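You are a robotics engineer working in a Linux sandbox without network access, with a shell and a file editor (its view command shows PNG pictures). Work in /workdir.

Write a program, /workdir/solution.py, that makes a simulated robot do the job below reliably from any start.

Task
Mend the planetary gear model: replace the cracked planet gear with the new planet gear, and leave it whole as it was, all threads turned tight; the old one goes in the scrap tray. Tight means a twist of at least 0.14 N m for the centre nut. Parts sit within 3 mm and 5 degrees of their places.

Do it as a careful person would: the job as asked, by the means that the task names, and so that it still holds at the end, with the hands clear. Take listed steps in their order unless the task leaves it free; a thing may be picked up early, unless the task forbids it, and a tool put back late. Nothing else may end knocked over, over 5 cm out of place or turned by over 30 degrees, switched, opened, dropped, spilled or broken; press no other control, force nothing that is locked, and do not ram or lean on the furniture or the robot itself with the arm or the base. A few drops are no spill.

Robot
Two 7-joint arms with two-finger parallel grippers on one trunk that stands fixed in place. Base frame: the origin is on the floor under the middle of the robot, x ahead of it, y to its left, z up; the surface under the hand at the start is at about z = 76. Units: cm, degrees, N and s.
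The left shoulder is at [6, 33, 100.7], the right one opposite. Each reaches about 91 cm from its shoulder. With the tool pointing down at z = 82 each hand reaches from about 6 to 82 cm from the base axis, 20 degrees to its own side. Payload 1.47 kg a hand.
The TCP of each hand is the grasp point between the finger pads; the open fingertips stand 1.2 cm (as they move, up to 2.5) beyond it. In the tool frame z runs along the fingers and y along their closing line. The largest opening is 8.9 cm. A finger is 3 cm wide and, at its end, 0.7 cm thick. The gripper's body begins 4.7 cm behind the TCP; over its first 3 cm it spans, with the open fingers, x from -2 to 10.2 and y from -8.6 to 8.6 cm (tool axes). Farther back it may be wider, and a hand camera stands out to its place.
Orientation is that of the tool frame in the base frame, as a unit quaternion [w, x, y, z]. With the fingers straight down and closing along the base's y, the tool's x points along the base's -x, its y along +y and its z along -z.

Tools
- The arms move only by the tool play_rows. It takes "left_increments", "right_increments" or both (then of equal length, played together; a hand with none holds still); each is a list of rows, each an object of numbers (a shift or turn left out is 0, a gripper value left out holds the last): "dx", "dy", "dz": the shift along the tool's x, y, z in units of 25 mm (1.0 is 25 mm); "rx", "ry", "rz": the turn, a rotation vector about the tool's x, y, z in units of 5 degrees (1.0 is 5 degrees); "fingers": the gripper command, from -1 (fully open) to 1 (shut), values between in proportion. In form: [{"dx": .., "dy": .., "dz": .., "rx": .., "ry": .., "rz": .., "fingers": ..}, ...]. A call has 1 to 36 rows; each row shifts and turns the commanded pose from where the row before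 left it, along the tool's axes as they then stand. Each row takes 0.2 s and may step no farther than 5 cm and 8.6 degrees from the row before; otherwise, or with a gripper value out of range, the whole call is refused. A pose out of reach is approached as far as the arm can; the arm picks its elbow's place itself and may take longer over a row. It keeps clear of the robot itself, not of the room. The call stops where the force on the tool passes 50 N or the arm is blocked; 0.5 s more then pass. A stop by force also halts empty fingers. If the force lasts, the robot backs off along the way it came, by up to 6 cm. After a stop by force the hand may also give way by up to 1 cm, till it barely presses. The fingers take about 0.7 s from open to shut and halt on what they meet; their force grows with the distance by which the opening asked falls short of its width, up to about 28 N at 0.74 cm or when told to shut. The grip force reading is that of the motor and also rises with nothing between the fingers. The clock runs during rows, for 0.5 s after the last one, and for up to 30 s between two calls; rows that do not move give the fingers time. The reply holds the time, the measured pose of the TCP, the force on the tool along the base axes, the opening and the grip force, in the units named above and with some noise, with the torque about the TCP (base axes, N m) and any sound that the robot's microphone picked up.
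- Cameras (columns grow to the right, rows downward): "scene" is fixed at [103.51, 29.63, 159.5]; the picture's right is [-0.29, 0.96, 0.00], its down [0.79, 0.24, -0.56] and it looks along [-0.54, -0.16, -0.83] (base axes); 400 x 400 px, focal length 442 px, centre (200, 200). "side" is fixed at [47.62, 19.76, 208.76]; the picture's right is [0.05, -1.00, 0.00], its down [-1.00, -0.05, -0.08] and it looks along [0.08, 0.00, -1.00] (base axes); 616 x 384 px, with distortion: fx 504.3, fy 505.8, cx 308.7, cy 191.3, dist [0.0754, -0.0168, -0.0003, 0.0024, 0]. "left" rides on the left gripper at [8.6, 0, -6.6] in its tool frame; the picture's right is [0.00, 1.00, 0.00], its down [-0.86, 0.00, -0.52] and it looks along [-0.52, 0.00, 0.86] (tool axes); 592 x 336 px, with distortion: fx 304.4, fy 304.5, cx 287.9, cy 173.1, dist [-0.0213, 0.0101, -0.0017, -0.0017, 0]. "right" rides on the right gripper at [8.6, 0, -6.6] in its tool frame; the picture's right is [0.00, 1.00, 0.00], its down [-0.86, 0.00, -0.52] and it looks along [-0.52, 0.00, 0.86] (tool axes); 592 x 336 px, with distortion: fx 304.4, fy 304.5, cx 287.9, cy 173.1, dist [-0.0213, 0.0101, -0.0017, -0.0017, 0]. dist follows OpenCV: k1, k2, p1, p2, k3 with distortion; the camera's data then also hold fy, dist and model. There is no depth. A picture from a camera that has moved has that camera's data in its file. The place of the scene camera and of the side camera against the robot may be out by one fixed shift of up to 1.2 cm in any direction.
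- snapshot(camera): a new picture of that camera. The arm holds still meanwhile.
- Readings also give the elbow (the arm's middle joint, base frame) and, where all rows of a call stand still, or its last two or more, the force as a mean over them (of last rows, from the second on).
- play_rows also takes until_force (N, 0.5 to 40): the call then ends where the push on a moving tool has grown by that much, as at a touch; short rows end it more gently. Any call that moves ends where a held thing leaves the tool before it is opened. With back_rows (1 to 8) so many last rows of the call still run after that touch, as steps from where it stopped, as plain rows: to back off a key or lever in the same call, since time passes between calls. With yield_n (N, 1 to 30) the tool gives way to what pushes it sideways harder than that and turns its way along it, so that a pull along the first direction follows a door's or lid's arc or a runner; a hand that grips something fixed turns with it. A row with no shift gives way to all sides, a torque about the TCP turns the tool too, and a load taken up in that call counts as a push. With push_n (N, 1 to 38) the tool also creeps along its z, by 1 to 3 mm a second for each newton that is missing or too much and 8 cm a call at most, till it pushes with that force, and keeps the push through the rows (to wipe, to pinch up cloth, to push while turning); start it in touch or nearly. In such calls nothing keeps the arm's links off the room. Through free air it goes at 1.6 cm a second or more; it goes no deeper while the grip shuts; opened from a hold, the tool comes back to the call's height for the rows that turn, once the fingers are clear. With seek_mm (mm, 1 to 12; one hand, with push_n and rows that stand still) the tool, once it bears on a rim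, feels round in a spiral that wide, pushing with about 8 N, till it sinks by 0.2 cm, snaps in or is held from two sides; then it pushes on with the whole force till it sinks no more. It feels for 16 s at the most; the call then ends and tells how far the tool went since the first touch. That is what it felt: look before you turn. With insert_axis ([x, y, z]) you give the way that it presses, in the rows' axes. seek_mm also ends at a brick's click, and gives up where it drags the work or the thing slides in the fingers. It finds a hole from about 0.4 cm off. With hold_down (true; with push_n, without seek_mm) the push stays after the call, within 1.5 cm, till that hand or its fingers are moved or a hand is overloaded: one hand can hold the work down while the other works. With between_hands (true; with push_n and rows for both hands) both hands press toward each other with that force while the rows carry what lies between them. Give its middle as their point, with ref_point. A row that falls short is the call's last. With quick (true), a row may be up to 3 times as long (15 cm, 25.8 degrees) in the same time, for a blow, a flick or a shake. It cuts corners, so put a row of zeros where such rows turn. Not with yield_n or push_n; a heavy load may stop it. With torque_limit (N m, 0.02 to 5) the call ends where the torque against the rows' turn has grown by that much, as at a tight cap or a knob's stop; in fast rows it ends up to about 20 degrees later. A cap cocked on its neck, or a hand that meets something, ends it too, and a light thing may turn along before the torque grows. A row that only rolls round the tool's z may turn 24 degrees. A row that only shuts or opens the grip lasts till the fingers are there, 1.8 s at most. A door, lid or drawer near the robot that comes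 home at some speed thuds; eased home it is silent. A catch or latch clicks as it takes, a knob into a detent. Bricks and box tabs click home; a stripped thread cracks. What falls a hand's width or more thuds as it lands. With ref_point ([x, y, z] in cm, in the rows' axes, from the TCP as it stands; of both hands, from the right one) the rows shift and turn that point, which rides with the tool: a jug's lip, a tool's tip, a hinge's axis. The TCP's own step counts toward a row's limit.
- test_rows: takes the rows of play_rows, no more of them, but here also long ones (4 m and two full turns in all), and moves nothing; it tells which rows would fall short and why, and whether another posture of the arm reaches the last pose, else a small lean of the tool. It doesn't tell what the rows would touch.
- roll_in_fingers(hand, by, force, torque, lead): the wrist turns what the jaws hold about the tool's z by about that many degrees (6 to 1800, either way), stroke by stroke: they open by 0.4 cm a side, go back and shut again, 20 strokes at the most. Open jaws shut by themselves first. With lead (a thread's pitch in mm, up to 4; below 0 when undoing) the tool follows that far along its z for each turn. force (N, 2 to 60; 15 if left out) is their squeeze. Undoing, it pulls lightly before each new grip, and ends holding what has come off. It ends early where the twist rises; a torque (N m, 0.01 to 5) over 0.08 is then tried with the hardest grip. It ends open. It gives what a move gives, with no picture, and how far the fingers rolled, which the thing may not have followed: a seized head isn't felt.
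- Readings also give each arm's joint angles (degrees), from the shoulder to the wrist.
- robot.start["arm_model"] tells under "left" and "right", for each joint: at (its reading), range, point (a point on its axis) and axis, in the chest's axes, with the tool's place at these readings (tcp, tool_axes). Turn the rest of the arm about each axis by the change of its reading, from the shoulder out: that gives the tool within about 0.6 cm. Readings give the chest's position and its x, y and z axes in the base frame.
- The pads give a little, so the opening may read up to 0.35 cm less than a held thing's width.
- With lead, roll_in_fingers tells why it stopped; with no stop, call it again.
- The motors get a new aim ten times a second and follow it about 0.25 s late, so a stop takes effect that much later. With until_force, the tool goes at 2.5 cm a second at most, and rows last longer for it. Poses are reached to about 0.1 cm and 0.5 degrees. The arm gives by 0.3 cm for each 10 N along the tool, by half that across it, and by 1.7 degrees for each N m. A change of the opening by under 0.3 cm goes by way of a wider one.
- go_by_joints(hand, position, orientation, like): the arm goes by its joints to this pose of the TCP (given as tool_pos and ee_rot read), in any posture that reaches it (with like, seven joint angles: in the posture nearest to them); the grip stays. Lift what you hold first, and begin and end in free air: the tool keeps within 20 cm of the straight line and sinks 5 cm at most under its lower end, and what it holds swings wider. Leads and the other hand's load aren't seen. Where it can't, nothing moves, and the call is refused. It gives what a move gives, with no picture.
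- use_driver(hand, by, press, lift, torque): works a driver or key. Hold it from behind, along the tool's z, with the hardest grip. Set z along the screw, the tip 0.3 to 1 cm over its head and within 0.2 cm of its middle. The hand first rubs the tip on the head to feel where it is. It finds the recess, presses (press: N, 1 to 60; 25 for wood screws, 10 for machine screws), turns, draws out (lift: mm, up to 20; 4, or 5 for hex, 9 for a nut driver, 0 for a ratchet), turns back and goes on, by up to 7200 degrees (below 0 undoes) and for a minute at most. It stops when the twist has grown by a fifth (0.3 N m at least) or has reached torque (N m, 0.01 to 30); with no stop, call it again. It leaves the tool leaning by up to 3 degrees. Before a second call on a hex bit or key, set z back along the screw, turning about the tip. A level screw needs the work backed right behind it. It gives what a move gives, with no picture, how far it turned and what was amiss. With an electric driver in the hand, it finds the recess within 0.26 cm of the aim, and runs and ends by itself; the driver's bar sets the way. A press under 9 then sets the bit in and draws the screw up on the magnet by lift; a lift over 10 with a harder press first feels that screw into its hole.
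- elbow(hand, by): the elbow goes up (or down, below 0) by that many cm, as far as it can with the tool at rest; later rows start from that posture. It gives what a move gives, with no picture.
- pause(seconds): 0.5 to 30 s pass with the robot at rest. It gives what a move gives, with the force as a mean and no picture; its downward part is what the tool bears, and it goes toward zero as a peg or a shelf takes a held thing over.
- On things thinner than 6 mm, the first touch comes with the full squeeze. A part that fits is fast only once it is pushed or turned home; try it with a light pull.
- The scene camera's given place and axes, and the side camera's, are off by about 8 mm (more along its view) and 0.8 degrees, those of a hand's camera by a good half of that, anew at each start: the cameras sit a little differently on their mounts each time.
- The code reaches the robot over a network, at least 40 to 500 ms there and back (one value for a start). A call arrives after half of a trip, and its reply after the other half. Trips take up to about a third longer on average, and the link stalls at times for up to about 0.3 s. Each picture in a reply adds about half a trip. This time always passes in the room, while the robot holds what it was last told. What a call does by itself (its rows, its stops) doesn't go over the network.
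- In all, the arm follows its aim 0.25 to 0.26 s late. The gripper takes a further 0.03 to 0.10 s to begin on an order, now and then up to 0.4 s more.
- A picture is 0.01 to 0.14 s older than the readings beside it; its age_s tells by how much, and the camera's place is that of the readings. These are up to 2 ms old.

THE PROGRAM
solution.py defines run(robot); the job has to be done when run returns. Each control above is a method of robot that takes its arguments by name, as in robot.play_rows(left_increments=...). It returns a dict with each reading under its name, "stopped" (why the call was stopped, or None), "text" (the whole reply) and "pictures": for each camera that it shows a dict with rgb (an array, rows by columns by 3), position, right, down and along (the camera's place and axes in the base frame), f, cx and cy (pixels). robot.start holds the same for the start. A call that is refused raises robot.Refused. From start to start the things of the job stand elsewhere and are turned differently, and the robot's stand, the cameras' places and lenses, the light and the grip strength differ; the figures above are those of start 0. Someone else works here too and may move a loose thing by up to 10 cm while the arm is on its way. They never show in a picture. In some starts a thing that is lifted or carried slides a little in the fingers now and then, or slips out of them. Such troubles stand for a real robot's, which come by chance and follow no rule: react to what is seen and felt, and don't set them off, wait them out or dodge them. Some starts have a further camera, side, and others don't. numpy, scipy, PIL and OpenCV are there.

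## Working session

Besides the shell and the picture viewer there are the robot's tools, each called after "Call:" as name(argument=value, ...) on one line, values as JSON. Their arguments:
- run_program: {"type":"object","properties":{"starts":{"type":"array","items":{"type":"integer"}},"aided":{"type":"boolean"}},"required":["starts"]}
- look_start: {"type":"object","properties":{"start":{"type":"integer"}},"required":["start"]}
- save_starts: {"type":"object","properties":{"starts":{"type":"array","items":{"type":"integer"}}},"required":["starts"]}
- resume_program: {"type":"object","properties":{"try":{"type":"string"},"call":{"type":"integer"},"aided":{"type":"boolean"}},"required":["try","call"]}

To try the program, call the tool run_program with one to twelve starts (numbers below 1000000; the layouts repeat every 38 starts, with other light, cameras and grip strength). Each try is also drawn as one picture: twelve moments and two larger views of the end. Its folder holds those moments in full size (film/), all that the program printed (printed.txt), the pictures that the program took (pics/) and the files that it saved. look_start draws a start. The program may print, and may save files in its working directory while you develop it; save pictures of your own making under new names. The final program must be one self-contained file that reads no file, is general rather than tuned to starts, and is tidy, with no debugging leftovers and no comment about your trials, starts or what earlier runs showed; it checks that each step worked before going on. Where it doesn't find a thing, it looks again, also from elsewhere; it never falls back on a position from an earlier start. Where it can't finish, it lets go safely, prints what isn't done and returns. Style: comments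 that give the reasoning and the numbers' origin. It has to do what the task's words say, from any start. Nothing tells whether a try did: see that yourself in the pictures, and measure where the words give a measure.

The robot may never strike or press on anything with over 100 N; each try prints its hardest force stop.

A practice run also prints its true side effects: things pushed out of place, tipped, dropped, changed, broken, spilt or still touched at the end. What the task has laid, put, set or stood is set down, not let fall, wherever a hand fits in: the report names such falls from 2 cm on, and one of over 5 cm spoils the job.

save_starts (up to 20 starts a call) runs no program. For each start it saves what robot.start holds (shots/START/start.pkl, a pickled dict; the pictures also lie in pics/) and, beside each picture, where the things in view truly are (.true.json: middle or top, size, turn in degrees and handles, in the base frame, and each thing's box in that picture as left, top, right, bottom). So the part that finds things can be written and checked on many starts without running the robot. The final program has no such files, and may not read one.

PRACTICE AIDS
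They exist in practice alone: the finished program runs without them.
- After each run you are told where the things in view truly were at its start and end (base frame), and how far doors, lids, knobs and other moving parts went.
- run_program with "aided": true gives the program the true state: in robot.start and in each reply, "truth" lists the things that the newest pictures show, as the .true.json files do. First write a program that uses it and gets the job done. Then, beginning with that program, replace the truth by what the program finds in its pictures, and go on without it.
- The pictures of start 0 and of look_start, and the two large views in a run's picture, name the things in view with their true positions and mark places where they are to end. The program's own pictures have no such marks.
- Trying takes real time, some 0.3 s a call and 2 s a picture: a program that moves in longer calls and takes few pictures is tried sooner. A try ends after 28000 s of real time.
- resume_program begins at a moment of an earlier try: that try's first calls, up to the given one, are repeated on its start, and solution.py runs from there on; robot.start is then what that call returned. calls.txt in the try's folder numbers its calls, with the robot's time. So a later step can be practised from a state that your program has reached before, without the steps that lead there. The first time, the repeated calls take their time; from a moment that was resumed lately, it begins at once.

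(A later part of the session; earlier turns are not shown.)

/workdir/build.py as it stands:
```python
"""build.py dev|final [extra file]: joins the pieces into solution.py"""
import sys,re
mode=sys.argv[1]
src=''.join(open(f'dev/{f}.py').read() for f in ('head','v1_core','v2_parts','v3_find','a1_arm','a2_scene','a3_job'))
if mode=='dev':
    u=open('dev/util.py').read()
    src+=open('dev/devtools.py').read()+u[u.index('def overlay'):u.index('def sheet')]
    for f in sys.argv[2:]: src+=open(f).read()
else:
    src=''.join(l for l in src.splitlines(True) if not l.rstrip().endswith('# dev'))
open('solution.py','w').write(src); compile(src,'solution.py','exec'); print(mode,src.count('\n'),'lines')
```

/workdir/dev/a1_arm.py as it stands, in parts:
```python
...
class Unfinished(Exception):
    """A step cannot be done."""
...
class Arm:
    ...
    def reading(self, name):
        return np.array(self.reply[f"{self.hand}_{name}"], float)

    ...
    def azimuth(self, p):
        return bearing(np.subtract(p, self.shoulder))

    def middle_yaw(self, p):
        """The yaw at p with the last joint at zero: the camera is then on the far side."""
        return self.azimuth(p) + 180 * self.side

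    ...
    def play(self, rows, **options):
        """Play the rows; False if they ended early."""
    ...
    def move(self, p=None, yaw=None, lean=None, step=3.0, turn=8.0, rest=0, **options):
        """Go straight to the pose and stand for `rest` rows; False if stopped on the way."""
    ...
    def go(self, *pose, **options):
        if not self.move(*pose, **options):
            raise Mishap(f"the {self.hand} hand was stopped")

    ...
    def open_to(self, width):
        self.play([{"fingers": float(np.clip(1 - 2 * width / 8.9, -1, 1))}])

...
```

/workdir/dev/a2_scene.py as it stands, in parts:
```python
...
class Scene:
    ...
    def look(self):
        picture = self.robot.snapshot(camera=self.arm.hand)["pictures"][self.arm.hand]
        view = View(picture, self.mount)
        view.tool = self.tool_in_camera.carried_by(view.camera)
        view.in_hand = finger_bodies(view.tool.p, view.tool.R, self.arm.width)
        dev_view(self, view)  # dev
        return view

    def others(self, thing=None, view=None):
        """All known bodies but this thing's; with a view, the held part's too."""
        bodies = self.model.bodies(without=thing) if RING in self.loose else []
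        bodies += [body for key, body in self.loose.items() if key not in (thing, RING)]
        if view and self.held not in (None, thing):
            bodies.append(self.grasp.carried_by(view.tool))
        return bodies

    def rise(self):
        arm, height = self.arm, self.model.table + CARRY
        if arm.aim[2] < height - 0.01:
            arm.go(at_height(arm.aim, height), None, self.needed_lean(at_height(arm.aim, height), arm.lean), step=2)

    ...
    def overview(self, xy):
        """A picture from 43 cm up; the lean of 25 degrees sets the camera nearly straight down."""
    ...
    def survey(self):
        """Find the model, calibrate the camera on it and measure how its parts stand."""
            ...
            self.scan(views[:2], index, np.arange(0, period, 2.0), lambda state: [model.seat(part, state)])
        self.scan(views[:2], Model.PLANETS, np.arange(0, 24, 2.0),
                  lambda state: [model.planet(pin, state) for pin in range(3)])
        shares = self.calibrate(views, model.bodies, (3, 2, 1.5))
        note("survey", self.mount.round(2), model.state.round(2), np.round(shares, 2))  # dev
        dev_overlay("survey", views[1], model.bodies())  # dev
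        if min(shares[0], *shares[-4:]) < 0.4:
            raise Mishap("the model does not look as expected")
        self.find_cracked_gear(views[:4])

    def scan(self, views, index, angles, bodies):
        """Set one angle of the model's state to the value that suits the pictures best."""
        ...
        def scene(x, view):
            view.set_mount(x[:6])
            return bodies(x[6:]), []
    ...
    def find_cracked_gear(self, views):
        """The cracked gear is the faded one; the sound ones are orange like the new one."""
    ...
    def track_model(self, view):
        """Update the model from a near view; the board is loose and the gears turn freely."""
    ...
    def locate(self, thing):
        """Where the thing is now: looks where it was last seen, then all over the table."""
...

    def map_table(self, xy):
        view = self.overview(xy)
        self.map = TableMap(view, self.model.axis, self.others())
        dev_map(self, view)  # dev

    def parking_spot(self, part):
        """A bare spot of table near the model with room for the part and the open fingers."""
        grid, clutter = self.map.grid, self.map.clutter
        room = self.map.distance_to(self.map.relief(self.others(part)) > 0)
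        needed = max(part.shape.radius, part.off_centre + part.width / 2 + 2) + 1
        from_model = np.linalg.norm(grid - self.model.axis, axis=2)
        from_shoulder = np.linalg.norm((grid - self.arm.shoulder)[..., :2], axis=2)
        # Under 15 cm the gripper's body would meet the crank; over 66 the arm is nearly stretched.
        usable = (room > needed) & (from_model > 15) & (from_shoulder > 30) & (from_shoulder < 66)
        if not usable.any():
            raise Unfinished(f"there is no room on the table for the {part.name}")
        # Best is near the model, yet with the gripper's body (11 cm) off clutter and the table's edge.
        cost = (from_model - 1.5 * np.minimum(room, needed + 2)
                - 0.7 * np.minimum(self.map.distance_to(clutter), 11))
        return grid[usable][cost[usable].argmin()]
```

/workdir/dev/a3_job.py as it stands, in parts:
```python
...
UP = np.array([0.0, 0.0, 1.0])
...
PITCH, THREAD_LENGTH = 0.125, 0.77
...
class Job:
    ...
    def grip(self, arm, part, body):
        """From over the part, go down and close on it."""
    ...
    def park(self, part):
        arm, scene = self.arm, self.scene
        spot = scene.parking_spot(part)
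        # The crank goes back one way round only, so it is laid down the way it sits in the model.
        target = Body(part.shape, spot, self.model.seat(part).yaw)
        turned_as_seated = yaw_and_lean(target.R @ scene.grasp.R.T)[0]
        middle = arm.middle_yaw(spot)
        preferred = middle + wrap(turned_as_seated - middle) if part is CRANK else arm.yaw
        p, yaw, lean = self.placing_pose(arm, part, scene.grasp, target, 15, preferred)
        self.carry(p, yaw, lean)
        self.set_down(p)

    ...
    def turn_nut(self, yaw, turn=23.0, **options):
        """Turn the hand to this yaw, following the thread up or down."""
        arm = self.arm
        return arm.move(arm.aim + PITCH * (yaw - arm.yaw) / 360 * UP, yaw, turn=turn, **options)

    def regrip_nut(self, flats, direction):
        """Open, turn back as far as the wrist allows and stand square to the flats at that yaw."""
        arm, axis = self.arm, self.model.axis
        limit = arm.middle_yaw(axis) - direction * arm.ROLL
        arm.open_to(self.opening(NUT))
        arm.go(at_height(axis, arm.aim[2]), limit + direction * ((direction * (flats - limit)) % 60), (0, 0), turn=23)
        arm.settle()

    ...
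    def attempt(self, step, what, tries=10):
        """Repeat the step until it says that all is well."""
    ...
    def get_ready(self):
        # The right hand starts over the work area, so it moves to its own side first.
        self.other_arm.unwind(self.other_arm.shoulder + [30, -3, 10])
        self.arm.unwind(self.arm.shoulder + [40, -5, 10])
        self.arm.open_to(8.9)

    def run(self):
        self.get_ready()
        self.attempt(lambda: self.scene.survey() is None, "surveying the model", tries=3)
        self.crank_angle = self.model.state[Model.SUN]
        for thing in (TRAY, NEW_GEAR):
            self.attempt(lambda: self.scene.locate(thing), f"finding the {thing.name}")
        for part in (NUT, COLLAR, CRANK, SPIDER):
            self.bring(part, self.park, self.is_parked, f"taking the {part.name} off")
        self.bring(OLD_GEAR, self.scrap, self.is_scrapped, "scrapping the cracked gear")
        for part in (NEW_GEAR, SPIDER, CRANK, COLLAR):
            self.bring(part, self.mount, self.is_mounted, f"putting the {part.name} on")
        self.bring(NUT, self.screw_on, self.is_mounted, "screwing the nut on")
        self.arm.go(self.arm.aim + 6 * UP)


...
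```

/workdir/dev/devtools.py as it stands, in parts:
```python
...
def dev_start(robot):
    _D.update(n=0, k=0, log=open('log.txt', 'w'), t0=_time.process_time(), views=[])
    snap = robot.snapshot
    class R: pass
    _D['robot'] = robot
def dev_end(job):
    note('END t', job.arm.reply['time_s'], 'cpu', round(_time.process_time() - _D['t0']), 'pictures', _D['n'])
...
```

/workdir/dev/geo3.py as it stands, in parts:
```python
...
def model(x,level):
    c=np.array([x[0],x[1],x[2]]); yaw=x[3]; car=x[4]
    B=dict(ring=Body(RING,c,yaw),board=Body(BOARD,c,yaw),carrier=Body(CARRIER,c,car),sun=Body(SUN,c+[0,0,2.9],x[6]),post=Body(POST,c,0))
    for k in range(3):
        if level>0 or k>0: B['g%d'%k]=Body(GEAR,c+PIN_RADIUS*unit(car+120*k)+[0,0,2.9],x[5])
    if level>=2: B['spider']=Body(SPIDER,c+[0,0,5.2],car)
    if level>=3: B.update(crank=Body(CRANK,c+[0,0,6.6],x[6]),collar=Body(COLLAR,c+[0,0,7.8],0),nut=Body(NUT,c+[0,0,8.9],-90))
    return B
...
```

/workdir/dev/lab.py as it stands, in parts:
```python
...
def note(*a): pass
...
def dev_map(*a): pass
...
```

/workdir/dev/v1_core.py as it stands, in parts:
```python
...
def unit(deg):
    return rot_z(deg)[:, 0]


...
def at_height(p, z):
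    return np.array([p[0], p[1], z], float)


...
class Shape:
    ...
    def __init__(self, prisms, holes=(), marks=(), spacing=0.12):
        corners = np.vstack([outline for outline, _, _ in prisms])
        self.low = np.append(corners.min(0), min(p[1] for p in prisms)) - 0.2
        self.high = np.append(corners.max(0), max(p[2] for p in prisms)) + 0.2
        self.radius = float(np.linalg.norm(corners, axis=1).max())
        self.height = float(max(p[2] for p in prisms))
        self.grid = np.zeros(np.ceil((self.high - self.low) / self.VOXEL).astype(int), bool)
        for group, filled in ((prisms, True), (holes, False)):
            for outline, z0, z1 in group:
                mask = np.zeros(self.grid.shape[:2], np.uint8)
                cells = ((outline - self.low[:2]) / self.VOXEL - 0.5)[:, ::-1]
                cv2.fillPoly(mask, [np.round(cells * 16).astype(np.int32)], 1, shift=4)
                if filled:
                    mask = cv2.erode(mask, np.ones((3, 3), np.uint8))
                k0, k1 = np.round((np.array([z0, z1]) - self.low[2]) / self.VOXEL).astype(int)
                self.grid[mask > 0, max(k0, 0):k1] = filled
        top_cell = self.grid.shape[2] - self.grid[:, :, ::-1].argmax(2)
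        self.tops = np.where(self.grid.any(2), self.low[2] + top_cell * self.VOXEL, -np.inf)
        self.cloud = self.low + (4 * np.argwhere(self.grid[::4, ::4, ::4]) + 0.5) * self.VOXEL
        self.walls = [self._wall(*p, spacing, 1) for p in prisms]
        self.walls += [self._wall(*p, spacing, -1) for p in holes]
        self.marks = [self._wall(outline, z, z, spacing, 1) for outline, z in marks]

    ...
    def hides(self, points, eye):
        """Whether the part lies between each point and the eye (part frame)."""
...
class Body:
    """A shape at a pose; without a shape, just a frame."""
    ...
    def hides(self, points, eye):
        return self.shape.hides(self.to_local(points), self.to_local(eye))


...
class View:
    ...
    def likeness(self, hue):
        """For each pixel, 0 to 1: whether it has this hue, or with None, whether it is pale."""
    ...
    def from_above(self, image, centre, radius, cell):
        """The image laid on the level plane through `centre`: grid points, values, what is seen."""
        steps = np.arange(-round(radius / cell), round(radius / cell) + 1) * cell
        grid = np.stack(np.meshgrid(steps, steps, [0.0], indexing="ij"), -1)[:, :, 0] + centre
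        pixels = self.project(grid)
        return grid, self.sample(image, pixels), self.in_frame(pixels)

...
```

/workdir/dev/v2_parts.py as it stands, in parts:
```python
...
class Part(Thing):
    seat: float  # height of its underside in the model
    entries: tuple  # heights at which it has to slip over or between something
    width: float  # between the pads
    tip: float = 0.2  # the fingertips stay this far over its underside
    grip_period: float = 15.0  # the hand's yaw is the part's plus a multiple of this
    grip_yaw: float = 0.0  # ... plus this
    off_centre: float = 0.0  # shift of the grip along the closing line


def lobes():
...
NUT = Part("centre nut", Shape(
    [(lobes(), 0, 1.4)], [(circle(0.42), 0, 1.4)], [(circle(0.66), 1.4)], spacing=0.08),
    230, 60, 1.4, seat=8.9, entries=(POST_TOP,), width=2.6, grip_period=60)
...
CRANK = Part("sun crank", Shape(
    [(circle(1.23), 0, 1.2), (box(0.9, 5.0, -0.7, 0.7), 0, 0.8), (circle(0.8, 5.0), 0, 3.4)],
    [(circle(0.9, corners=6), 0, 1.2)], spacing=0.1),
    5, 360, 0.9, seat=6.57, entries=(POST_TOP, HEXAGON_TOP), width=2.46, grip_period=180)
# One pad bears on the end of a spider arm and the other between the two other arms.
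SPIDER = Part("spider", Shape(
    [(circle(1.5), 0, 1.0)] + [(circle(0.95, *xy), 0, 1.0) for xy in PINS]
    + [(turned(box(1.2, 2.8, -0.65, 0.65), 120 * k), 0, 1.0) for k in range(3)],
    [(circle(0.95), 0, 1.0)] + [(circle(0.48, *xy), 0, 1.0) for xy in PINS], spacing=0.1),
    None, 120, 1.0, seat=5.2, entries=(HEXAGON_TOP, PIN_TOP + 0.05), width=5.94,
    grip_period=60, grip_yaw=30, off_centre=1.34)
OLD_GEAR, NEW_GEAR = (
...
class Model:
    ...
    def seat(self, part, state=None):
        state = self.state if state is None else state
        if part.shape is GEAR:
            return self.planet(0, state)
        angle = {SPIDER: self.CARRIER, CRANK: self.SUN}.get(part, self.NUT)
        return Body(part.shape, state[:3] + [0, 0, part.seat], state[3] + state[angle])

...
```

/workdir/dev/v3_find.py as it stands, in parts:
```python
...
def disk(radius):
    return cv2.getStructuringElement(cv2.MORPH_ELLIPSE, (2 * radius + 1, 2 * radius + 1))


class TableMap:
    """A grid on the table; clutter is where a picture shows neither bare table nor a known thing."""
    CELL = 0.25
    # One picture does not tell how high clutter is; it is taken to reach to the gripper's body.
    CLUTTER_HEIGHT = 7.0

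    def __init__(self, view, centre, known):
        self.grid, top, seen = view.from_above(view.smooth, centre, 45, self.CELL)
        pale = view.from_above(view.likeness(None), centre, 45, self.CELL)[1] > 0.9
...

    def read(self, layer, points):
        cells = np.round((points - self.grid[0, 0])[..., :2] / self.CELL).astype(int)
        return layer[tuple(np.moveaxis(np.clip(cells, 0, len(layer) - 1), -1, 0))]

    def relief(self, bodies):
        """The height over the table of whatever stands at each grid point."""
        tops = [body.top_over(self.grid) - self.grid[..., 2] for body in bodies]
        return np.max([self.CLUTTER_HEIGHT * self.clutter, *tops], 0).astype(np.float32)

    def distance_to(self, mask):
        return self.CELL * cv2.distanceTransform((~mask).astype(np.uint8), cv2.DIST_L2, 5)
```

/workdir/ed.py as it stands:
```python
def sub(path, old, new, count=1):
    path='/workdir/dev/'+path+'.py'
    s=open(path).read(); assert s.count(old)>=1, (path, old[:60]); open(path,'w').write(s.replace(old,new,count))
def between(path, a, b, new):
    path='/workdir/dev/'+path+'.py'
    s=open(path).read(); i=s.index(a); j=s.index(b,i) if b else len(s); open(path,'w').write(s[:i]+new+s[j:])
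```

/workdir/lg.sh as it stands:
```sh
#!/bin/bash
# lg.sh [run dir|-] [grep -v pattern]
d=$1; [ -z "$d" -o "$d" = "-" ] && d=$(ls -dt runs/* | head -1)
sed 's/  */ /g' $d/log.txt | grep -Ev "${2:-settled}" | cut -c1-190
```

View /tmp/m.png

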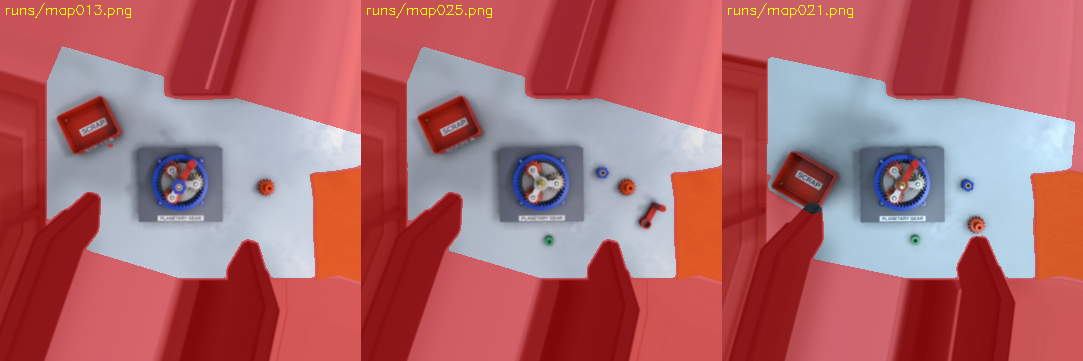

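```bash
cd /workdir && python - <<'E'
from ed import *
between('v3_find','class TableMap','    def read(','''def grown(mask, cells):
    return cv2.dilate(mask.astype(np.uint8), disk(cells)) > 0


class TableMap:
    """A grid on the table; clutter is where no picture has shown bare table or a known thing."""
    CELL, RADIUS = 0.25, 45
    # One picture does not tell how high clutter is; it is taken to reach to the gripper's body.
    CLUTTER_HEIGHT = 7.0

    def __init__(self, centre):
        self.centre, self.grid, self.clutter = centre, None, True

    def update(self, view, known):
        self.grid, top, seen = view.from_above(view.smooth, self.centre, self.RADIUS, self.CELL)
        pale = view.from_above(view.likeness(None), self.centre, self.RADIUS, self.CELL)[1] > 0.9
        # Shadows are soft. The rims of things and of the table change by over 4 % in 0.25 cm.
        light = cv2.GaussianBlur(np.log(top + 10), (0, 0), 0.8)
        slope = np.hypot(cv2.Sobel(light, cv2.CV_32F, 1, 0), cv2.Sobel(light, cv2.CV_32F, 0, 1)).max(2) / 8
        plain = cv2.erode(((slope < 0.04) & pale & seen).astype(np.uint8), None)
        # The table is the plain area that surrounds the board; the floor beyond its edge is not.
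        labels = cv2.connectedComponents(plain, connectivity=4)[1]
        around = self.read(labels, np.array([self.centre + 14.5 * unit(angle) for angle in range(0, 360, 15)]))
        bare = np.isin(labels, around) & (labels > 0)

        def behind(bodies):
            return np.any([body.hides(self.grid.reshape(-1, 3), view.p) for body in bodies], 0).reshape(seen.shape)

        clear = ~grown(~grown(grown(bare, 2) | grown(behind(known), 4), 2), 2)
        hidden = grown(~seen, 2) | grown(behind(view.in_hand), 14)
        self.clutter = ~clear & (self.clutter | ~hidden)

''')
between('a2_scene','    def map_table(',None,'''    def map_table(self, xy):
        """Bring the map up to date around xy; the fingers hide what is over 11 cm nearer than the hand."""
        view = self.overview(xy - 9 * unit(self.arm.azimuth(xy)))
        self.map.update(view, self.others())
        dev_map(self, view)  # dev

    def parking_spot(self, part):
        """The middle of a bare spot near the model with room for the part and the open fingers."""
        grid = self.map.grid
        taken = self.map.relief(self.others(part)) > 0
        from_model = np.linalg.norm(grid - self.model.axis, axis=2)
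        from_shoulder = np.linalg.norm((grid - self.arm.shoulder)[..., :2], axis=2)
        # Under 15 cm the gripper's body would meet the crank; over 68 the arm is nearly stretched.
        in_range = (from_model > 15) & (from_shoulder > 30) & (from_shoulder < 68)
        # Best is near the model, yet with the gripper's body (11 cm) off clutter and the table's edge.
        cost = from_model - 0.7 * np.minimum(self.map.distance_to(self.map.clutter), 11)
        # The big parts that are still to come off have the first choice.
        for candidate in [big for big in (SPIDER, CRANK) if big in self.model.mounted and big is not part] + [part]:
            room = self.map.distance_to(taken)
            usable = in_range & (room > candidate.room)
            if usable.any():
                spot = grid[usable][(cost - 1.5 * np.minimum(room, candidate.room + 1.5))[usable].argmin()]
                taken |= np.linalg.norm(grid - spot, axis=2) < candidate.room
        if not usable.any():
            raise Unfinished(f"there is no room on the table for the {part.name}")
        return spot
''')
sub('a2_scene','''        self.find_cracked_gear(views[:4])
''','''        self.find_cracked_gear(views[:4])
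        self.map = TableMap(model.axis)
''')
sub('v2_parts','''    off_centre: float = 0.0  # shift of the grip along the closing line
''','''    off_centre: float = 0.0  # shift of the grip along the closing line
    room: float = 4.0  # radius around its middle that it takes up with the open fingers
''')
sub('v2_parts','width=2.46, grip_period=180)','width=2.46, grip_period=180,\n    room=5.2)')
sub('v2_parts','off_centre=1.34)','off_centre=1.34, room=6.3)')
sub('v1_core','''        self.radius = float(''','''        self.middle = (self.low + self.high) / 2
        self.radius = float(''')
sub('a3_job','''        target = Body(part.shape, spot, self.model.seat(part).yaw)
''','''        seated = self.model.seat(part).R
        target = Body(part.shape, spot - at_height(seated @ part.shape.middle, 0) * (part is CRANK), seated)
''')
sub('a3_job','''            self.attempt(lambda: self.scene.locate(thing), f"finding the {thing.name}")
''','''            self.attempt(lambda: self.scene.locate(thing), f"finding the {thing.name}")
        self.scene.map_table(self.model.axis + 18 * unit(0))
''')
E
python build.py dev
```

```text
dev 1633 lines
```

Call:
run_program(starts=[0,4])

```text
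start 0: the program ran to its end; ended at 997 s after 697 calls; force stops 0; side effects: none; picture: runs/019_start0/film.png
truly, at the start (base frame, cm): planet carrier middle [61.8, 16.0, 80.3], turned -90.0 degrees; sun gear middle [61.8, 16.0, 81.3], turned -90.0 degrees; planet gear middle [60.1, -5.0, 77.2], turned 108.0 degrees; planet gear middle [64.7, 17.7, 80.0], turned -42.0 degrees; planet gear middle [58.9, 17.7, 80.1], turned 174.0 degrees; three-armed spider middle [61.8, 15.1, 81.7], turned -90.0 degrees; sun crank middle [63.8, 14.8, 84.2], turned -30.0 degrees; crank collar middle [61.8, 16.0, 84.3], turned -90.0 degrees; centre nut middle [61.8, 16.0, 85.6], turned -90.0 degrees; cracked planet gear middle [61.8, 12.6, 80.0], turned 102.0 degrees; scrap tray top [75.2, 37.6, 76.4], turned -65.0 degrees; dust cloth middle [51.2, -30.2, 76.1]; planetary gear board middle [61.0, 16.0, 81.0], turned -90.0 degrees
truly, at the end (base frame, cm): planet carrier middle [61.9, 15.9, 80.3], turned -95.0 degrees; sun gear middle [61.9, 15.9, 81.3], turned -96.0 degrees; planet gear middle [61.6, 12.5, 80.0], turned 51.0 degrees; planet gear middle [64.9, 17.3, 80.0], turned -45.0 degrees; planet gear middle [59.1, 17.8, 80.1], turned 171.0 degrees; three-armed spider middle [61.8, 15.0, 81.7], turned -95.0 degrees; sun crank middle [63.8, 14.5, 84.2], turned -36.0 degrees; crank collar middle [61.9, 15.9, 84.3], turned -96.0 degrees; centre nut middle [61.9, 15.9, 85.6], turned -151.0 degrees; cracked planet gear middle [75.3, 37.6, 77.5], turned 102.0 degrees; scrap tray top [75.2, 37.6, 76.4], turned -65.0 degrees; planetary gear board middle [61.1, 15.9, 81.0], turned -94.0 degrees; scrap tray middle [75.2, 37.6, 77.5], turned -65.0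 degrees; dust cloth middle [51.2, -30.2, 76.1]
truly, parts that move: cam crank turns from 0 (shut) to 360 (open) degrees: -0 at the start, -0 to -0 on the way, -0 at the end
The gear model is mended.

start 4: the program ran to its end; ended at 920 s after 560 calls; force stops 0; side effects: none; picture: runs/019_start4/film.png
truly, at the start (base frame, cm): planet carrier middle [66.8, 21.0, 80.3], turned -90.0 degrees; sun gear middle [66.8, 21.0, 81.3], turned -90.0 degrees; planet gear middle [55.9, 2.6, 77.2], turned -27.0 degrees; planet gear middle [69.7, 22.7, 80.0], turned -42.0 degrees; planet gear middle [63.9, 22.7, 80.1], turned 174.0 degrees; three-armed spider middle [66.8, 20.1, 81.7], turned -90.0 degrees; sun crank middle [68.8, 19.8, 84.2], turned -30.0 degrees; crank collar middle [66.8, 21.0, 84.3], turned -90.0 degrees; centre nut middle [66.8, 21.0, 85.6], turned -90.0 degrees; cracked planet gear middle [66.8, 17.6, 80.0], turned 102.0 degrees; scrap tray top [66.9, 44.0, 76.4], turned -120.0 degrees; dust cloth middle [56.2, -25.2, 76.1]
truly, at the end (base frame, cm): planet carrier middle [66.8, 20.9, 80.3], turned -102.0 degrees; sun gear middle [66.8, 20.9, 81.3], turned -103.0 degrees; planet gear middle [66.1, 17.6, 80.0], turned -99.0 degrees; planet gear middle [70.0, 22.0, 80.0], turned -52.0 degrees; planet gear middle [64.2, 23.2, 80.1], turned 164.0 degrees; three-armed spider middle [66.6, 20.1, 81.7], turned -102.0 degrees; sun crank middle [68.5, 19.3, 84.2], turned -43.0 degrees; crank collar middle [66.8, 20.9, 84.3], turned -94.0 degrees; centre nut middle [66.8, 20.9, 85.6], turned -88.0 degrees; cracked planet gear middle [67.1, 44.0, 77.5], turned 103.0 degrees; scrap tray top [66.9, 44.0, 76.4], turned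 -120.0 degrees; planetary gear board middle [66.0, 21.1, 81.0], turned -101.0 degrees; scrap tray middle [66.9, 44.0, 77.5], turned -120.0 degrees; dust cloth middle [56.2, -25.2, 76.1]
truly, parts that move: cam crank turns from 0 (shut) to 360 (open) degrees: -0 at the start, -0 to -0 on the way, -0 at the end; cam follower slides from -40 (shut) to 12 (open) mm: -0.6 at the start, -0.6 to -0.6 on the way, -0.6 at the end
The gear model is mended.
```

```bash
cd /workdir && cp solution.py sol_019_dev.py; ./lg.sh runs/019_start4 "settled|sighting|pose cost|look|carry|confirm gear" | sed -n '/scrapping/,$p' | cut -c1-150
```

```text
===== scrapping the cracked gear t 378.4
 confirm scrap tray [67.08 43.9 75.93] 60.3 tilt 0.0 share 0.69 colour 0.87
 model [ 66.72 20.97 75.93 -87.58 -0.06 0.1 57.66 3.17] [0.75 0.8 0.86 0.84 0.71 0.76 0.77 0.81]
 confirm cracked planet gear [66.86 17.6 78.83] -87.2 tilt 0.2 share 0.81 colour 1.0
grip cracked planet gear [66.86 17.59 82.5 ] 93 [-0. -0.] w 1.87 F [-0.5 -0.1 0.6]
 grasp [-0.07 -0.05 3.68] share 0.54 tilt 0.4 off axis [-0.02 -0. 0.01]
 confirm scrap tray [66.94 43.83 75.93] 60.4 tilt 0.0 share 0.66 colour 0.9
 touch 0.04
 confirm cracked planet gear [67.1 43.93 76.33] 7.9 tilt 0.0 share 0.85 colour 1.0
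===== putting the new planet gear on t 424.4
 confirm new planet gear [55.94 2.61 75.93] 21.2 tilt 0.0 share 0.81 colour 1.0
grip new planet gear [56.06 2.59 79.72] 156 [-0. -0.] w 1.87 F [-0.6 -0.4 -0.4]
 grasp [-0.16 -0.05 3.81] share 0.6 tilt 0.0 off axis 
 slide px 1.48 share 0.65 w 1.87
 model [ 66.76 20.99 75.93 -87.61 -0.51 0.94 57.55 3.17] [0.89 0.96 0.86 0.76 0.87 0.74 0.78]
 stage new planet gear 0 [0 0 0] short -0.08 off [0.01 0.02] F [-0.2 -0.8 0.2]
 stage new planet gear 1 [0 0 0] short 0.05 off [-0. 0.] F [-1.3 -0.5 2.3]
 model [ 66.74 20.98 75.93 -87.68 -1.06 2.13 54.69 3.17] [0.9 1. 0.82 0.84 0.75 0.91 0.9 ]
 confirm new planet gear [66.81 17.61 78.75] -86.3 tilt 0.1 share 0.83 colour 0.99
===== putting the spider on t 470.6
 confirm spider [67.13 3.28 75.93] 32.3 tilt 0.0 share 0.68 colour 1.0
grip spider [67.14 1.96 78.34] 182 [ 0. -0.] w 5.89 F [0.3 0.2 0.1]
 grasp [ 0.04 -1.4 2.38] share 0.58 tilt 0.0 off axis 
 slide px 0.58 share 0.77 w 5.89
 model [ 66.77 20.97 75.93 -87.67 -0.88 1.74 54.56 3.17] [0.84 0.78 0.76 0.67 0.75 0.65 0.62 0.79]
 stage spider 0 [0 0 0] short 0.02 off [0.01 0. ] F [0. 0.7 0. ]
 stage spider 1 [0 0 0] short 0.15 off [0.01 0.03] F [-1.4 1.9 2.8]
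 model [ 66.76 20.95 75.93 -87.66 -0.75 1.91 53.02 3.17] [0.74 0.75 0.62 0.75 0.71 0.8 0.71 0.69]
 confirm spider [66.76 20.93 81.07] -88.7 tilt 0.6 share 0.95 colour 1.0
===== putting the sun crank on t 522.1
 confirm sun crank [49.58 22. 75.93] -29.6 tilt 0.0 share 0.71 colour 0.99
grip sun crank [49.57 21.98 78.62] 150 [-0. -0.] w 2.44 F [-1.3 -0.2 -0.5]
 grasp [ 0. -0.04 2.71] share 0.63 tilt 0.0 off axis 
 slide px 0.94 share 0.8 w 2.44
 model [ 66.74 20.96 75.93 -87.73 -0.9 2.23 53.07 3.17] [0.78 0.97 0.76 0.66 0.07 0.71 0. 0.81 0.73]
 stage sun crank 0 [0 0 0] short 0.08 off [-0.04 0.1 ] F [0.4 0.2 0.1]
 stage sun crank 1 [0 0 0] short 0.11 off [0.01 0.01] F [1.4 2.7 1.6]
 model [ 66.76 20.97 75.93 -87.69 -0.76 1.17 60.38 3.17] [0.71 0.96 0.7 0.83 0.77 0.71 0.81 0.75 0.81]
 confirm sun crank [66.76 20.97 83.5 ] -28.0 tilt 1.1 share 0.48 colour 0.9
 model [ 66.78 20.95 75.93 -87.7 -0.72 1.5 58.81 3.17] [0.69 0.79 0.75 0.78 0.57 0.7 0.79 0.94 0.78]
 confirm sun crank [66.78 20.95 82.51] -30.3 tilt 2.6 share 0.87 colour 1.0
===== putting the crank collar on t 586.8
 confirm crank collar [53.55 11.6 75.93] 0.2 tilt 0.0 share 0.84 colour 0.96
grip crank collar [53.54 11.63 78.57] 165 [-0. -0.] w 2.23 F [-0.1 -0.2 -0.8]
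 grasp [ 0.02 -0.06 2.65] share 0.55 tilt 0.0 off axis 
 slide px 0.62 share 0.87 w 2.23
 model [ 66.77 20.96 75.93 -87.63 -0.71 1.36 57.59 3.17] [0.76 0.82 0.71 0.76 0.56 0.71 0.97 0.93 0.78 0.71]
 stage crank collar 0 [0 0 0] short 1.19 off [-0.02 0.08] F [ 1.1 0.5 -1. ]
 stage crank collar 0 [0 0 0] short 0.18 off [-0.03 0.04] F [1.6 1.9 1. ]
 model [ 66.72 20.92 75.93 -87.62 -0.88 1.33 57.7 3.17] [0.71 0.81 0.75 0.79 0.43 0.68 0.82 0.9 0.86 0.68]
 confirm crank collar [66.72 20.92 83.74] -84.5 tilt 0.1 share 0.81 colour 0.93
===== screwing the nut on t 645.4
 confirm centre nut [53.23 30.23 75.93] 24.1 tilt 0.0 share 0.88 colour 0.79
grip centre nut [53.25 30.22 78.58] 144 [-0. -0.] w 2.59 F [-0.8 0.1 0.4]
 grasp [-0.1 -0.06 2.68] share 0.61 tilt 0.0 off axis 
 slide px 0.21 share 0.79 w 2.59
 model [ 66.73 20.92 75.93 -87.7 -0.74 1.23 58.03 3.16] [0.81 0.88 0.81 0.77 0.81 0.49 0.53 0.8 0.96 0.74 0.76]
 stage centre nut 0 [0 0 0] short 0.37 off [-0.01 -0.05] F [ 0.1 0.2 -0.3]
 stage centre nut 0 [0 0 0] short 0.43 off [ 0.04 -0.01] F [-0.1 -0.1 0.1]
 stage centre nut 0 [0.06 0. 1. ] short 0.42 off [0.04 0.05] F [-0.2 -0.6 -0.4]
 stage centre nut 0 [ 0. 0.06 -1. ] short 0.05 off [-0.08 0.01] F [-1.2 0. 1.9]
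 pull False
stroke 197 9 to go 1965 w 2.81 F [-0.4 -1.1 2.9] J7 -147.6
stroke 324 9 to go 1665 w 2.75 F [-1.4 2.5 0.6] J7 -147.7
stroke 324 9 to go 1365 w 2.82 F [-0.4 0.8 0.4] J7 -147.6
stroke 324 9 to go 1065 w 2.77 F [-0.3 0.9 -1. ] J7 -147.8
stroke 324 9 to go 765 w 2.84 F [-0.8 0.6 1.6] J7 -147.9
stroke 324 9 to go 465 w 2.8 F [-0.3 1. 1.4] J7 -147.3
stroke 324 9 to go 165 w 2.9 F [ 1.1 -0.6 -0.6] J7 -147.6
stroke 324 9 to go -135 w 2.91 F [-0.2 0.6 -0.5] J7 -147.5
 twist 3.0 0.145
 twist 4.0 0.15
 twist 5.0 0.175
 twist 6.0 0.16
 twist 7.0 0.17
 twist 8.0 0.19
 twist 9.0 0.207
 model [ 66.78 20.86 75.93 -87.36 -1.46 1.09 57.97 3.18] [0.64 0.14 0.34 0.3 0.22 0.56 0.2 0.33 0.39 0.38 0.87]
 model [ 66.77 20.86 75.93 -87.24 -14.3 25.76 3.14 3.21] [0.63 0.13 0.49 0.59 0.43 0.7 0.27 0.62 0.93 0.57 0.76]
 confirm centre nut [66.77 20.86 84.84] -83.8 tilt 0.3 share 0.72 colour 0.79
END t 919.7 cpu 104 pictures 62
```

```bash
cd /workdir && ./lg.sh runs/019_start0 "settled|sighting|pose cost|look|carry|confirm|grip|touch" | sed -n '/putting the new/,$p' | cut -c1-110 | awk '/twist/{printf "%s:%s ",$2,$3; next}{print}'
```

```text
===== putting the new planet gear on t 392.8
 grasp [-0.18 -0.04 3.68] share 0.6 tilt 0.0 off axis 
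 slide px 0.89 share 0.71 w 1.87
 model [ 61.9 15.93 75.91 -89.99 -0.37 -0.76 58.02 60.26] [0.94 0.96 0.92 0.92 0.47 0.81 0.85]
 stage new planet gear 0 [0 0 0] short 0.08 off [-0. 0.01] F [0.6 0.7 1.3]
 stage new planet gear 1 [0 0 0] short 0.13 off [-0.04 0.05] F [0.5 2.9 2. ]
 model [ 61.87 15.9 75.91 -90.04 0.38 -0.48 59.05 60.26] [0.87 0.99 0.83 0.85 0.73 0.89 0.77]
===== putting the spider on t 432.4
 grasp [-0.11 -1.38 2.25] share 0.56 tilt 0.0 off axis 
 slide px 0.7 share 0.74 w 5.91
 model [ 61.87 15.89 75.91 -90. 0.04 -1.11 59.36 60.26] [0.87 0.6 0.79 0.8 0.64 0.62 0.42 0.78]
 stage spider 0 [0 0 0] short 0.82 off [-0.01 0.06] F [-0.1 -0.1 0.1]
 stage spider 0 [0 0 0] short 0.83 off [-0.03 0. ] F [0.2 0.9 0.3]
 stage spider 0 [0.06 0. 1. ] short 0.89 off [0.06 0.01] F [-0.2 1. 0.3]
 stage spider 0 [ 0. 0.06 -1. ] short 0.03 off [-0.03 0.06] F [ 0.5 -0.6 -0.2]
 stage spider 1 [0 0 0] short 1.48 off [-0.03 0.02] F [-0.8 0.8 0.1]
 stage spider 1 [0 0 0] short 1.46 off [-0.03 0.03] F [-0.7 2.1 0.3]
 stage spider 1 [0.06 0. 1. ] short 1.48 off [ 0.06 -0.03] F [-2.4 1.9 0.7]
 stage spider 1 [ 0. 0.06 -1. ] short 1.47 off [0.02 0.06] F [ 0. -0.1 -0.6]
 stage spider 1 [-0.06 0. 2. ] short 1.42 off [-0.01 0. ] F [ 0.2 0.1 -0.3]
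 stage spider 1 [-0. -0.06 -2. ] short 1.47 off [-0.01 -0.05] F [-1.7 3.6 -0.1]
 stage spider 1 [0.08 0.08 2. ] short 1.46 off [0.06 0.06] F [-0.4 -0.4 -0.1]
 stage spider 1 [-0.08 0.08 -2. ] short 0.18 off [-0.11 0.01] F [-0.4 1. 4.1]
 model [ 61.95 15.84 75.91 -90.12 -1.06 1.09 57.89 60.26] [0.76 0.77 0.62 0.74 0.58 0.78 0.83 0.65]
===== putting the sun crank on t 558.2
 grasp [-0.05 -0.03 2.7 ] share 0.65 tilt 0.0 off axis 
 slide px 0.97 share 0.77 w 2.43
 model [ 61.93 15.84 75.91 -90.15 -1.22 1.34 57.89 60.26] [0.84 0.94 0.74 0.63 0. 0.72 0. 0.74 0.86]
 stage sun crank 0 [0 0 0] short 0.01 off [0.01 0.03] F [-0.4 0.2 0.3]
 stage sun crank 1 [0 0 0] short 0.17 off [-0.02 0.02] F [-0.9 0.7 3.2]
 model [ 61.94 15.83 75.91 -90.15 -0.82 1.04 59.2 60.26] [0.75 0.99 0.61 0.82 0.71 0.71 0.69 0.69 0.87]
===== putting the crank collar on t 611.3
 grasp [-0.06 -0.05 2.66] share 0.53 tilt 0.0 off axis 
 slide px 0.36 share 0.69 w 2.21
 model [ 61.94 15.85 75.91 -90.08 -1.13 0.87 58.08 60.26] [0.77 0.74 0.69 0.89 0.69 0.76 0.75 0.88 0.83 0.61]
 stage crank collar 0 [0 0 0] short 2.37 off [0.08 0.08] F [-0.1 0.6 0.9]
 stage crank collar 0 [0 0 0] short 2.38 off [0.02 0.02] F [-0.1 0.3 -0.1]
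 stage crank collar 0 [0.06 0. 1. ] short 2.5 off [ 0.05 -0.12] F [-0.6 0. 0.2]
 stage crank collar 0 [ 0. 0.06 -1. ] short 0.14 off [0.02 0.08] F [-0.7 0.8 1.8]
 model [ 61.95 15.81 75.91 -90.05 -1.07 1.12 57.86 60.26] [0.69 0.77 0.68 0.87 0.41 0.73 0.55 0.91 0.89 0.59]
===== screwing the nut on t 678.9
 grasp [-0.17 -0.04 2.65] share 0.54 tilt 0.0 off axis 
 slide px 0.99 share 0.71 w 2.62
 model [ 61.94 15.81 75.91 -90.11 -0.78 1.25 57.81 60.32] [0.77 1. 0.7 0.73 0.79 0.65 0.4 0.83 0.93 0.82 0.78]
 stage centre nut 0 [0 0 0] short 0.42 off [-0.03 0.01] F [0. 0.9 0.2]
 stage centre nut 0 [0 0 0] short 0.49 off [0.05 0.02] F [-0.4 -0.6 0.5]
 stage centre nut 0 [0.06 0. 1. ] short 0.52 off [0.06 0. ] F [-0.4 -0.4 -1.2]
 stage centre nut 0 [ 0. 0.06 -1. ] short 0.47 off [0.03 0.04] F [-1. -1. -0.2]
 stage centre nut 0 [-0.06 0. 2. ] short 0.51 off [ 0.01 -0.06] F [0.6 1. 0.7]
 stage centre nut 0 [-0. -0.06 -2. ] short 0.45 off [-0.02 -0.07] F [-0.4 -0.5 0.6]
 stage centre nut 0 [0.08 0.08 2. ] short 0.58 off [0.1 0.06] F [0.3 0.1 0.7]
 stage centre nut 0 [-0.08 0.08 -2. ] short 0.14 off [-0.12 0.05] F [0.6 0.4 1.6]
 pull False
stroke 193 3 to go 1963 w 2.88 F [-4.1 -1.1 2.1] J7 -143.3
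stroke 318 3 to go 1663 w 2.74 F [-1. 1.8 0.4] J7 -143.3
stroke 318 3 to go 1363 w 2.9 F [-0.9 3.2 1.4] J7 -142.7
stroke 318 3 to go 1063 w 2.88 F [ 0.8 -0.4 0.9] J7 -142.9
stroke 318 3 to go 763 w 2.89 F [-0.1 -0.9 0.9] J7 -142.6
stroke 318 3 to go 463 w 2.9 F [-0.7 -0.6 1.5] J7 -143.2
stroke 318 3 to go 163 w 2.87 F [-0.9 0.1 0.4] J7 -143.2
stroke 318 3 to go -137 w 2.8 F [ 0.5 -2. -1.8] J7 -142.7
3.0:0.19 4.0:0.16 5.0:0.09 8.0:0.118 11.0:0.095 14.0:0.198 15.0:0.122 18.0:0.117 21.0:0.152 22.0:0.103 25.0:0.115 28.0:0.073 31.0:0.122 34.0:0.043  STOP 970.8 stopped in row 22 (left hand): the torque grew by the amount asked; the commanded pose is now the 
stroke 284 126 to go -280 w 2.91 F [ 0.5 -0.2 0.2] J7 -28.4
3.0:0.32  model [ 61.96 15.8 75.91 -89.56 -5.22 -3.16 57.77 60.29] [0.67 0.23 0.75 0.72 0.26 0.73 0.53 0.82 0.9 0.37 0.
END t 997.1 cpu 94 pictures 60
```

```bash
cd /workdir && python - <<'E'
from ed import *
between('a3_job','# Between the nut\'s flats','# The task asks','''# Aiming this much too low presses on the nut with 13 N. The board is loose and weighs
# only 8 N; without the press it would turn and wander along with the nut.
PRESS = 0.4
''')
between('a3_job','    def turn_nut(','    def regrip_nut','''    def turn_nut(self, yaw, turn=23.0, **options):
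        """Turn the gripped nut to this yaw, pressing on it and following the thread."""
        arm, start, before = self.arm, self.arm.aim, self.arm.yaw
        arm.go(start - PRESS * UP, step=0.2)
        through = arm.move(arm.aim + PITCH * (yaw - before) / 360 * UP, yaw, turn=turn, **options)
        note("   turned", round(before), round(arm.yaw), "w", arm.width, "F", arm.reading("force"), "M", arm.reading("moment"), "dp", (arm.p - start).round(2))  # dev
        arm.go(start + PITCH * (arm.yaw - before) / 360 * UP, step=0.2)
        return through

''')
E
cat > dev/probe_press.py <<'E'


def run(robot):
    dev_start(robot)
    job = Job(robot); arm, scene, model = job.arm, job.scene, job.model
    job.get_ready(); scene.survey()
    body = scene.locate(NUT)
    job.grip(arm, NUT, body)
    def M(n=4):
        v = []
        for _ in range(n):
            arm.play([{}, {}]); v.append([*arm.reading("force"), arm.reading("moment")[2]])
        return np.mean(v, 0).round(3)
    def board():
        arm.open_to(3.9); p, y = arm.aim, arm.yaw; scene.rise(); scene.track_model(scene.look()); arm.go(p, y)
    z = arm.aim
    note("gripped", M(6))
    arm.go(z - PRESS * UP, step=0.2); note("pressed", M(), arm.p - z)
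    for k in range(8):
        arm.go(None, arm.yaw + 5); note("undo", 5 * k + 5, M(3))
    for k in range(3):
        arm.go(None, arm.yaw + 60, turn=23); note("undo60", M(3), arm.p - z)
    arm.go(z + 0.08 * UP)
    end = arm.middle_yaw(body.p) + arm.ROLL
    board()
    for k in range(3):
        job.regrip_nut(arm.yaw, 1); arm.open_to(0); job.turn_nut(end)
    board()
    end = arm.middle_yaw(body.p) - arm.ROLL
    for k in range(5):
        job.regrip_nut(arm.yaw, -1); arm.open_to(0)
        z = arm.aim
        if not job.turn_nut(end, turn=23 if k < 2 else 6, torque_limit=0.12 if k >= 2 else 0.3):
            break
    note("after stop", M(6), arm.yaw)
    z = arm.aim
    arm.go(z - PRESS * UP, step=0.2); note("pressed", M(), arm.p - z)
    for k in range(10):
        arm.go(None, arm.yaw - 2); m = M(4); note("tighten", 2 * k + 2, m)
        if m[3] > 0.3: break
    arm.go(z); board()
    dev_end(job)
E
python build.py dev dev/probe_press.py
```

```text
dev 1679 lines
```

Call:
run_program(starts=[4])

```text
start 4: the program ran to its end; ended at 386 s after 240 calls; force stops 0; side effects: none; picture: runs/020_start4/film.png
truly, at the start (base frame, cm): planet carrier middle [66.8, 21.0, 80.3], turned -90.0 degrees; sun gear middle [66.8, 21.0, 81.3], turned -90.0 degrees; planet gear middle [55.9, 2.6, 77.2], turned -27.0 degrees; planet gear middle [69.7, 22.7, 80.0], turned -42.0 degrees; planet gear middle [63.9, 22.7, 80.1], turned 174.0 degrees; three-armed spider middle [66.8, 20.1, 81.7], turned -90.0 degrees; sun crank middle [68.8, 19.8, 84.2], turned -30.0 degrees; crank collar middle [66.8, 21.0, 84.3], turned -90.0 degrees; centre nut middle [66.8, 21.0, 85.6], turned -90.0 degrees; cracked planet gear middle [66.8, 17.6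, 80.0], turned 102.0 degrees; scrap tray top [66.9, 44.0, 76.4], turned -120.0 degrees; dust cloth middle [56.2, -25.2, 76.1]
truly, at the end (base frame, cm): planet carrier middle [66.8, 20.9, 80.3], turned -90.0 degrees; sun gear middle [66.8, 20.9, 81.3], turned -90.0 degrees; planet gear middle [55.9, 2.6, 77.2], turned -27.0 degrees; planet gear middle [69.8, 22.6, 80.0], turned -42.0 degrees; planet gear middle [63.9, 22.6, 80.1], turned 174.0 degrees; three-armed spider middle [66.8, 20.1, 81.7], turned -90.0 degrees; sun crank middle [68.9, 19.8, 84.2], turned -30.0 degrees; crank collar middle [66.8, 20.9, 84.3], turned -90.0 degrees; centre nut middle [66.8, 20.9, 85.6], turned -90.0 degrees; cracked planet gear middle [66.8, 17.6, 80.0], turned 102.0 degrees; scrap tray top [66.9, 44.0, 76.4], turned -120.0 degrees; planetary gear board middle [66.0, 20.9, 81.0], turned -90.0 degrees; scrap tray middle [66.9, 44.0, 77.5], turned -120.0 degrees; dust cloth middle [56.2, -25.2, 76.1]; cam model middle [103.8, 3.0, 91.0], turned -90.0 degrees
```

```bash
cd /workdir && ./lg.sh - "settled|sighting|pose cost|look|carry|confirm" | cut -c1-130
```

```text
survey [-0.36 -0.27 0.2 -0.05 -0.1 0.03] [ 66.81 20.94 75.95 -89.75 0.01 -0.09 60.02 3.85] [0.85 0.94 0.71 0.82 0.73 0.66 0.53 0.7
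orange [0.2 0.65 0.94]
 model [ 66.81 20.96 75.95 -89.76 0.01 -0.17 59.86 2.9 ] [0.72 0.88 0.73 0.81 0.36 0.68 0.4 0.92 0.86 0.65 1. 0.72]
grip centre nut [66.83 20.97 87.6 ] 32 [-0. 0.] w 2.65 F [0.4 0.7 0.6]
gripped [-0.217 0.117 -0.017 -0.047]
pressed [-3.25 0.85 6.15 -0.062] [ 0.01919351 0.01187365 -0.00397373]
undo 5 [-2.3 1. 6.733 -0.18 ]
undo 10 [-3.433 1.367 6.567 -0.203]
undo 15 [-3. 1.167 6.367 -0.173]
undo 20 [-3.133 0.733 5.867 -0.13 ]
undo 25 [-3.5 1.133 6.033 -0.073]
undo 30 [-2.2 0.633 5.733 -0.043]
undo 35 [-3. 0.6 5.733 -0.03 ]
undo 40 [-3.4 0.5 5.833 -0.053]
undo60 [-3.267 1.2 5.6 0. ] [0.03919351 0.01187365 0.02602627]
undo60 [-1.633 0.8 7.1 -0.007] [0.00919351 0.01187365 0.03602627]
undo60 [-1.267 1.2 6.867 -0.013] [0.00919351 0.01187365 0.05602627]
 model [ 66.85 20.93 75.95 -89.79 0.25 0.1 60.46 2.02] [0.76 0.91 0.71 0.77 0.8 0.65 0.4 0.86 0.9 0.66 0.92 0.37]
 turned 12 329 w 2.62 F [-3.6 1.3 6.2] M [ 0.04 0.12 -0.04] dp [-0.05 0.06 0.19]
 turned 29 329 w 2.61 F [-3.3 0.4 6.6] M [ 0.01 0.1 -0.04] dp [-0.04 0.06 0.09]
 turned 29 329 w 2.62 F [-3.8 1.2 7.5] M [ 0.04 0.11 -0.02] dp [-0.04 0.06 0.07]
 model [ 66.82 20.94 75.95 -89.7 -0. 0.28 59.86 1.39] [0.85 0.86 0.88 0.74 0.67 0.74 0.07 0.81 0.93 0.69 0.62 0.24]
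 turned 269 9 w 2.62 F [-3.1 1.1 6.1] M [-0.06 0.07 0.04] dp [ 0.03 0.02 -0.08]
 turned 309 9 w 2.58 F [-3. 1.8 6.7] M [0.03 0.14 0.01] dp [-0.01 0.02 -0.08]
 turned 309 9 w 2.6 F [-0.7 2.8 5.2] M [-0.1 0.05 0. ] dp [ 0.03 0.03 -0.1 ]
 STOP 316.3 stopped in row 9 (left hand): the torque grew by the amount asked; the commanded pose is now the measured one [] [66.8
 turned 309 46 w 2.6 F [-0.5 0.1 0.4] M [-0.01 0.02 -0.2 ] dp [ 0.02 0.08 -0.12]
after stop [-1.017 2.283 -0.083 -0.095] 46.05098401705608
pressed [-1.25 2.725 5.675 -0.075] [ 0.01578839 0.07062947 -0.03229116]
tighten 2 [-1.775 3. 6.15 0.103]
tighten 4 [-1.95 3.2 5.875 0.098]
tighten 6 [-4.075 2.7 5.975 0.132]
tighten 8 [-3.475 2.925 5.275 0.143]
tighten 10 [-3.75 3.025 5.175 0.138]
tighten 12 [-3.125 2.5 5.6 0.192]
tighten 14 [-2.225 1.25 6.425 0.185]
tighten 16 [-0.275 1.2 5.675 0.18 ]
tighten 18 [-2.55 1.85 6.425 0.175]
tighten 20 [-2.6 2.475 6.975 0.38 ]
 model [ 66.83 20.92 75.95 -89.71 -0.26 0.12 59.09 1.33] [0.84 0.79 0.78 0.74 0.8 0.83 0.4 0.76 0.9 0.77 0.46 0.73]
END t 386.2 cpu 70 pictures 12
```

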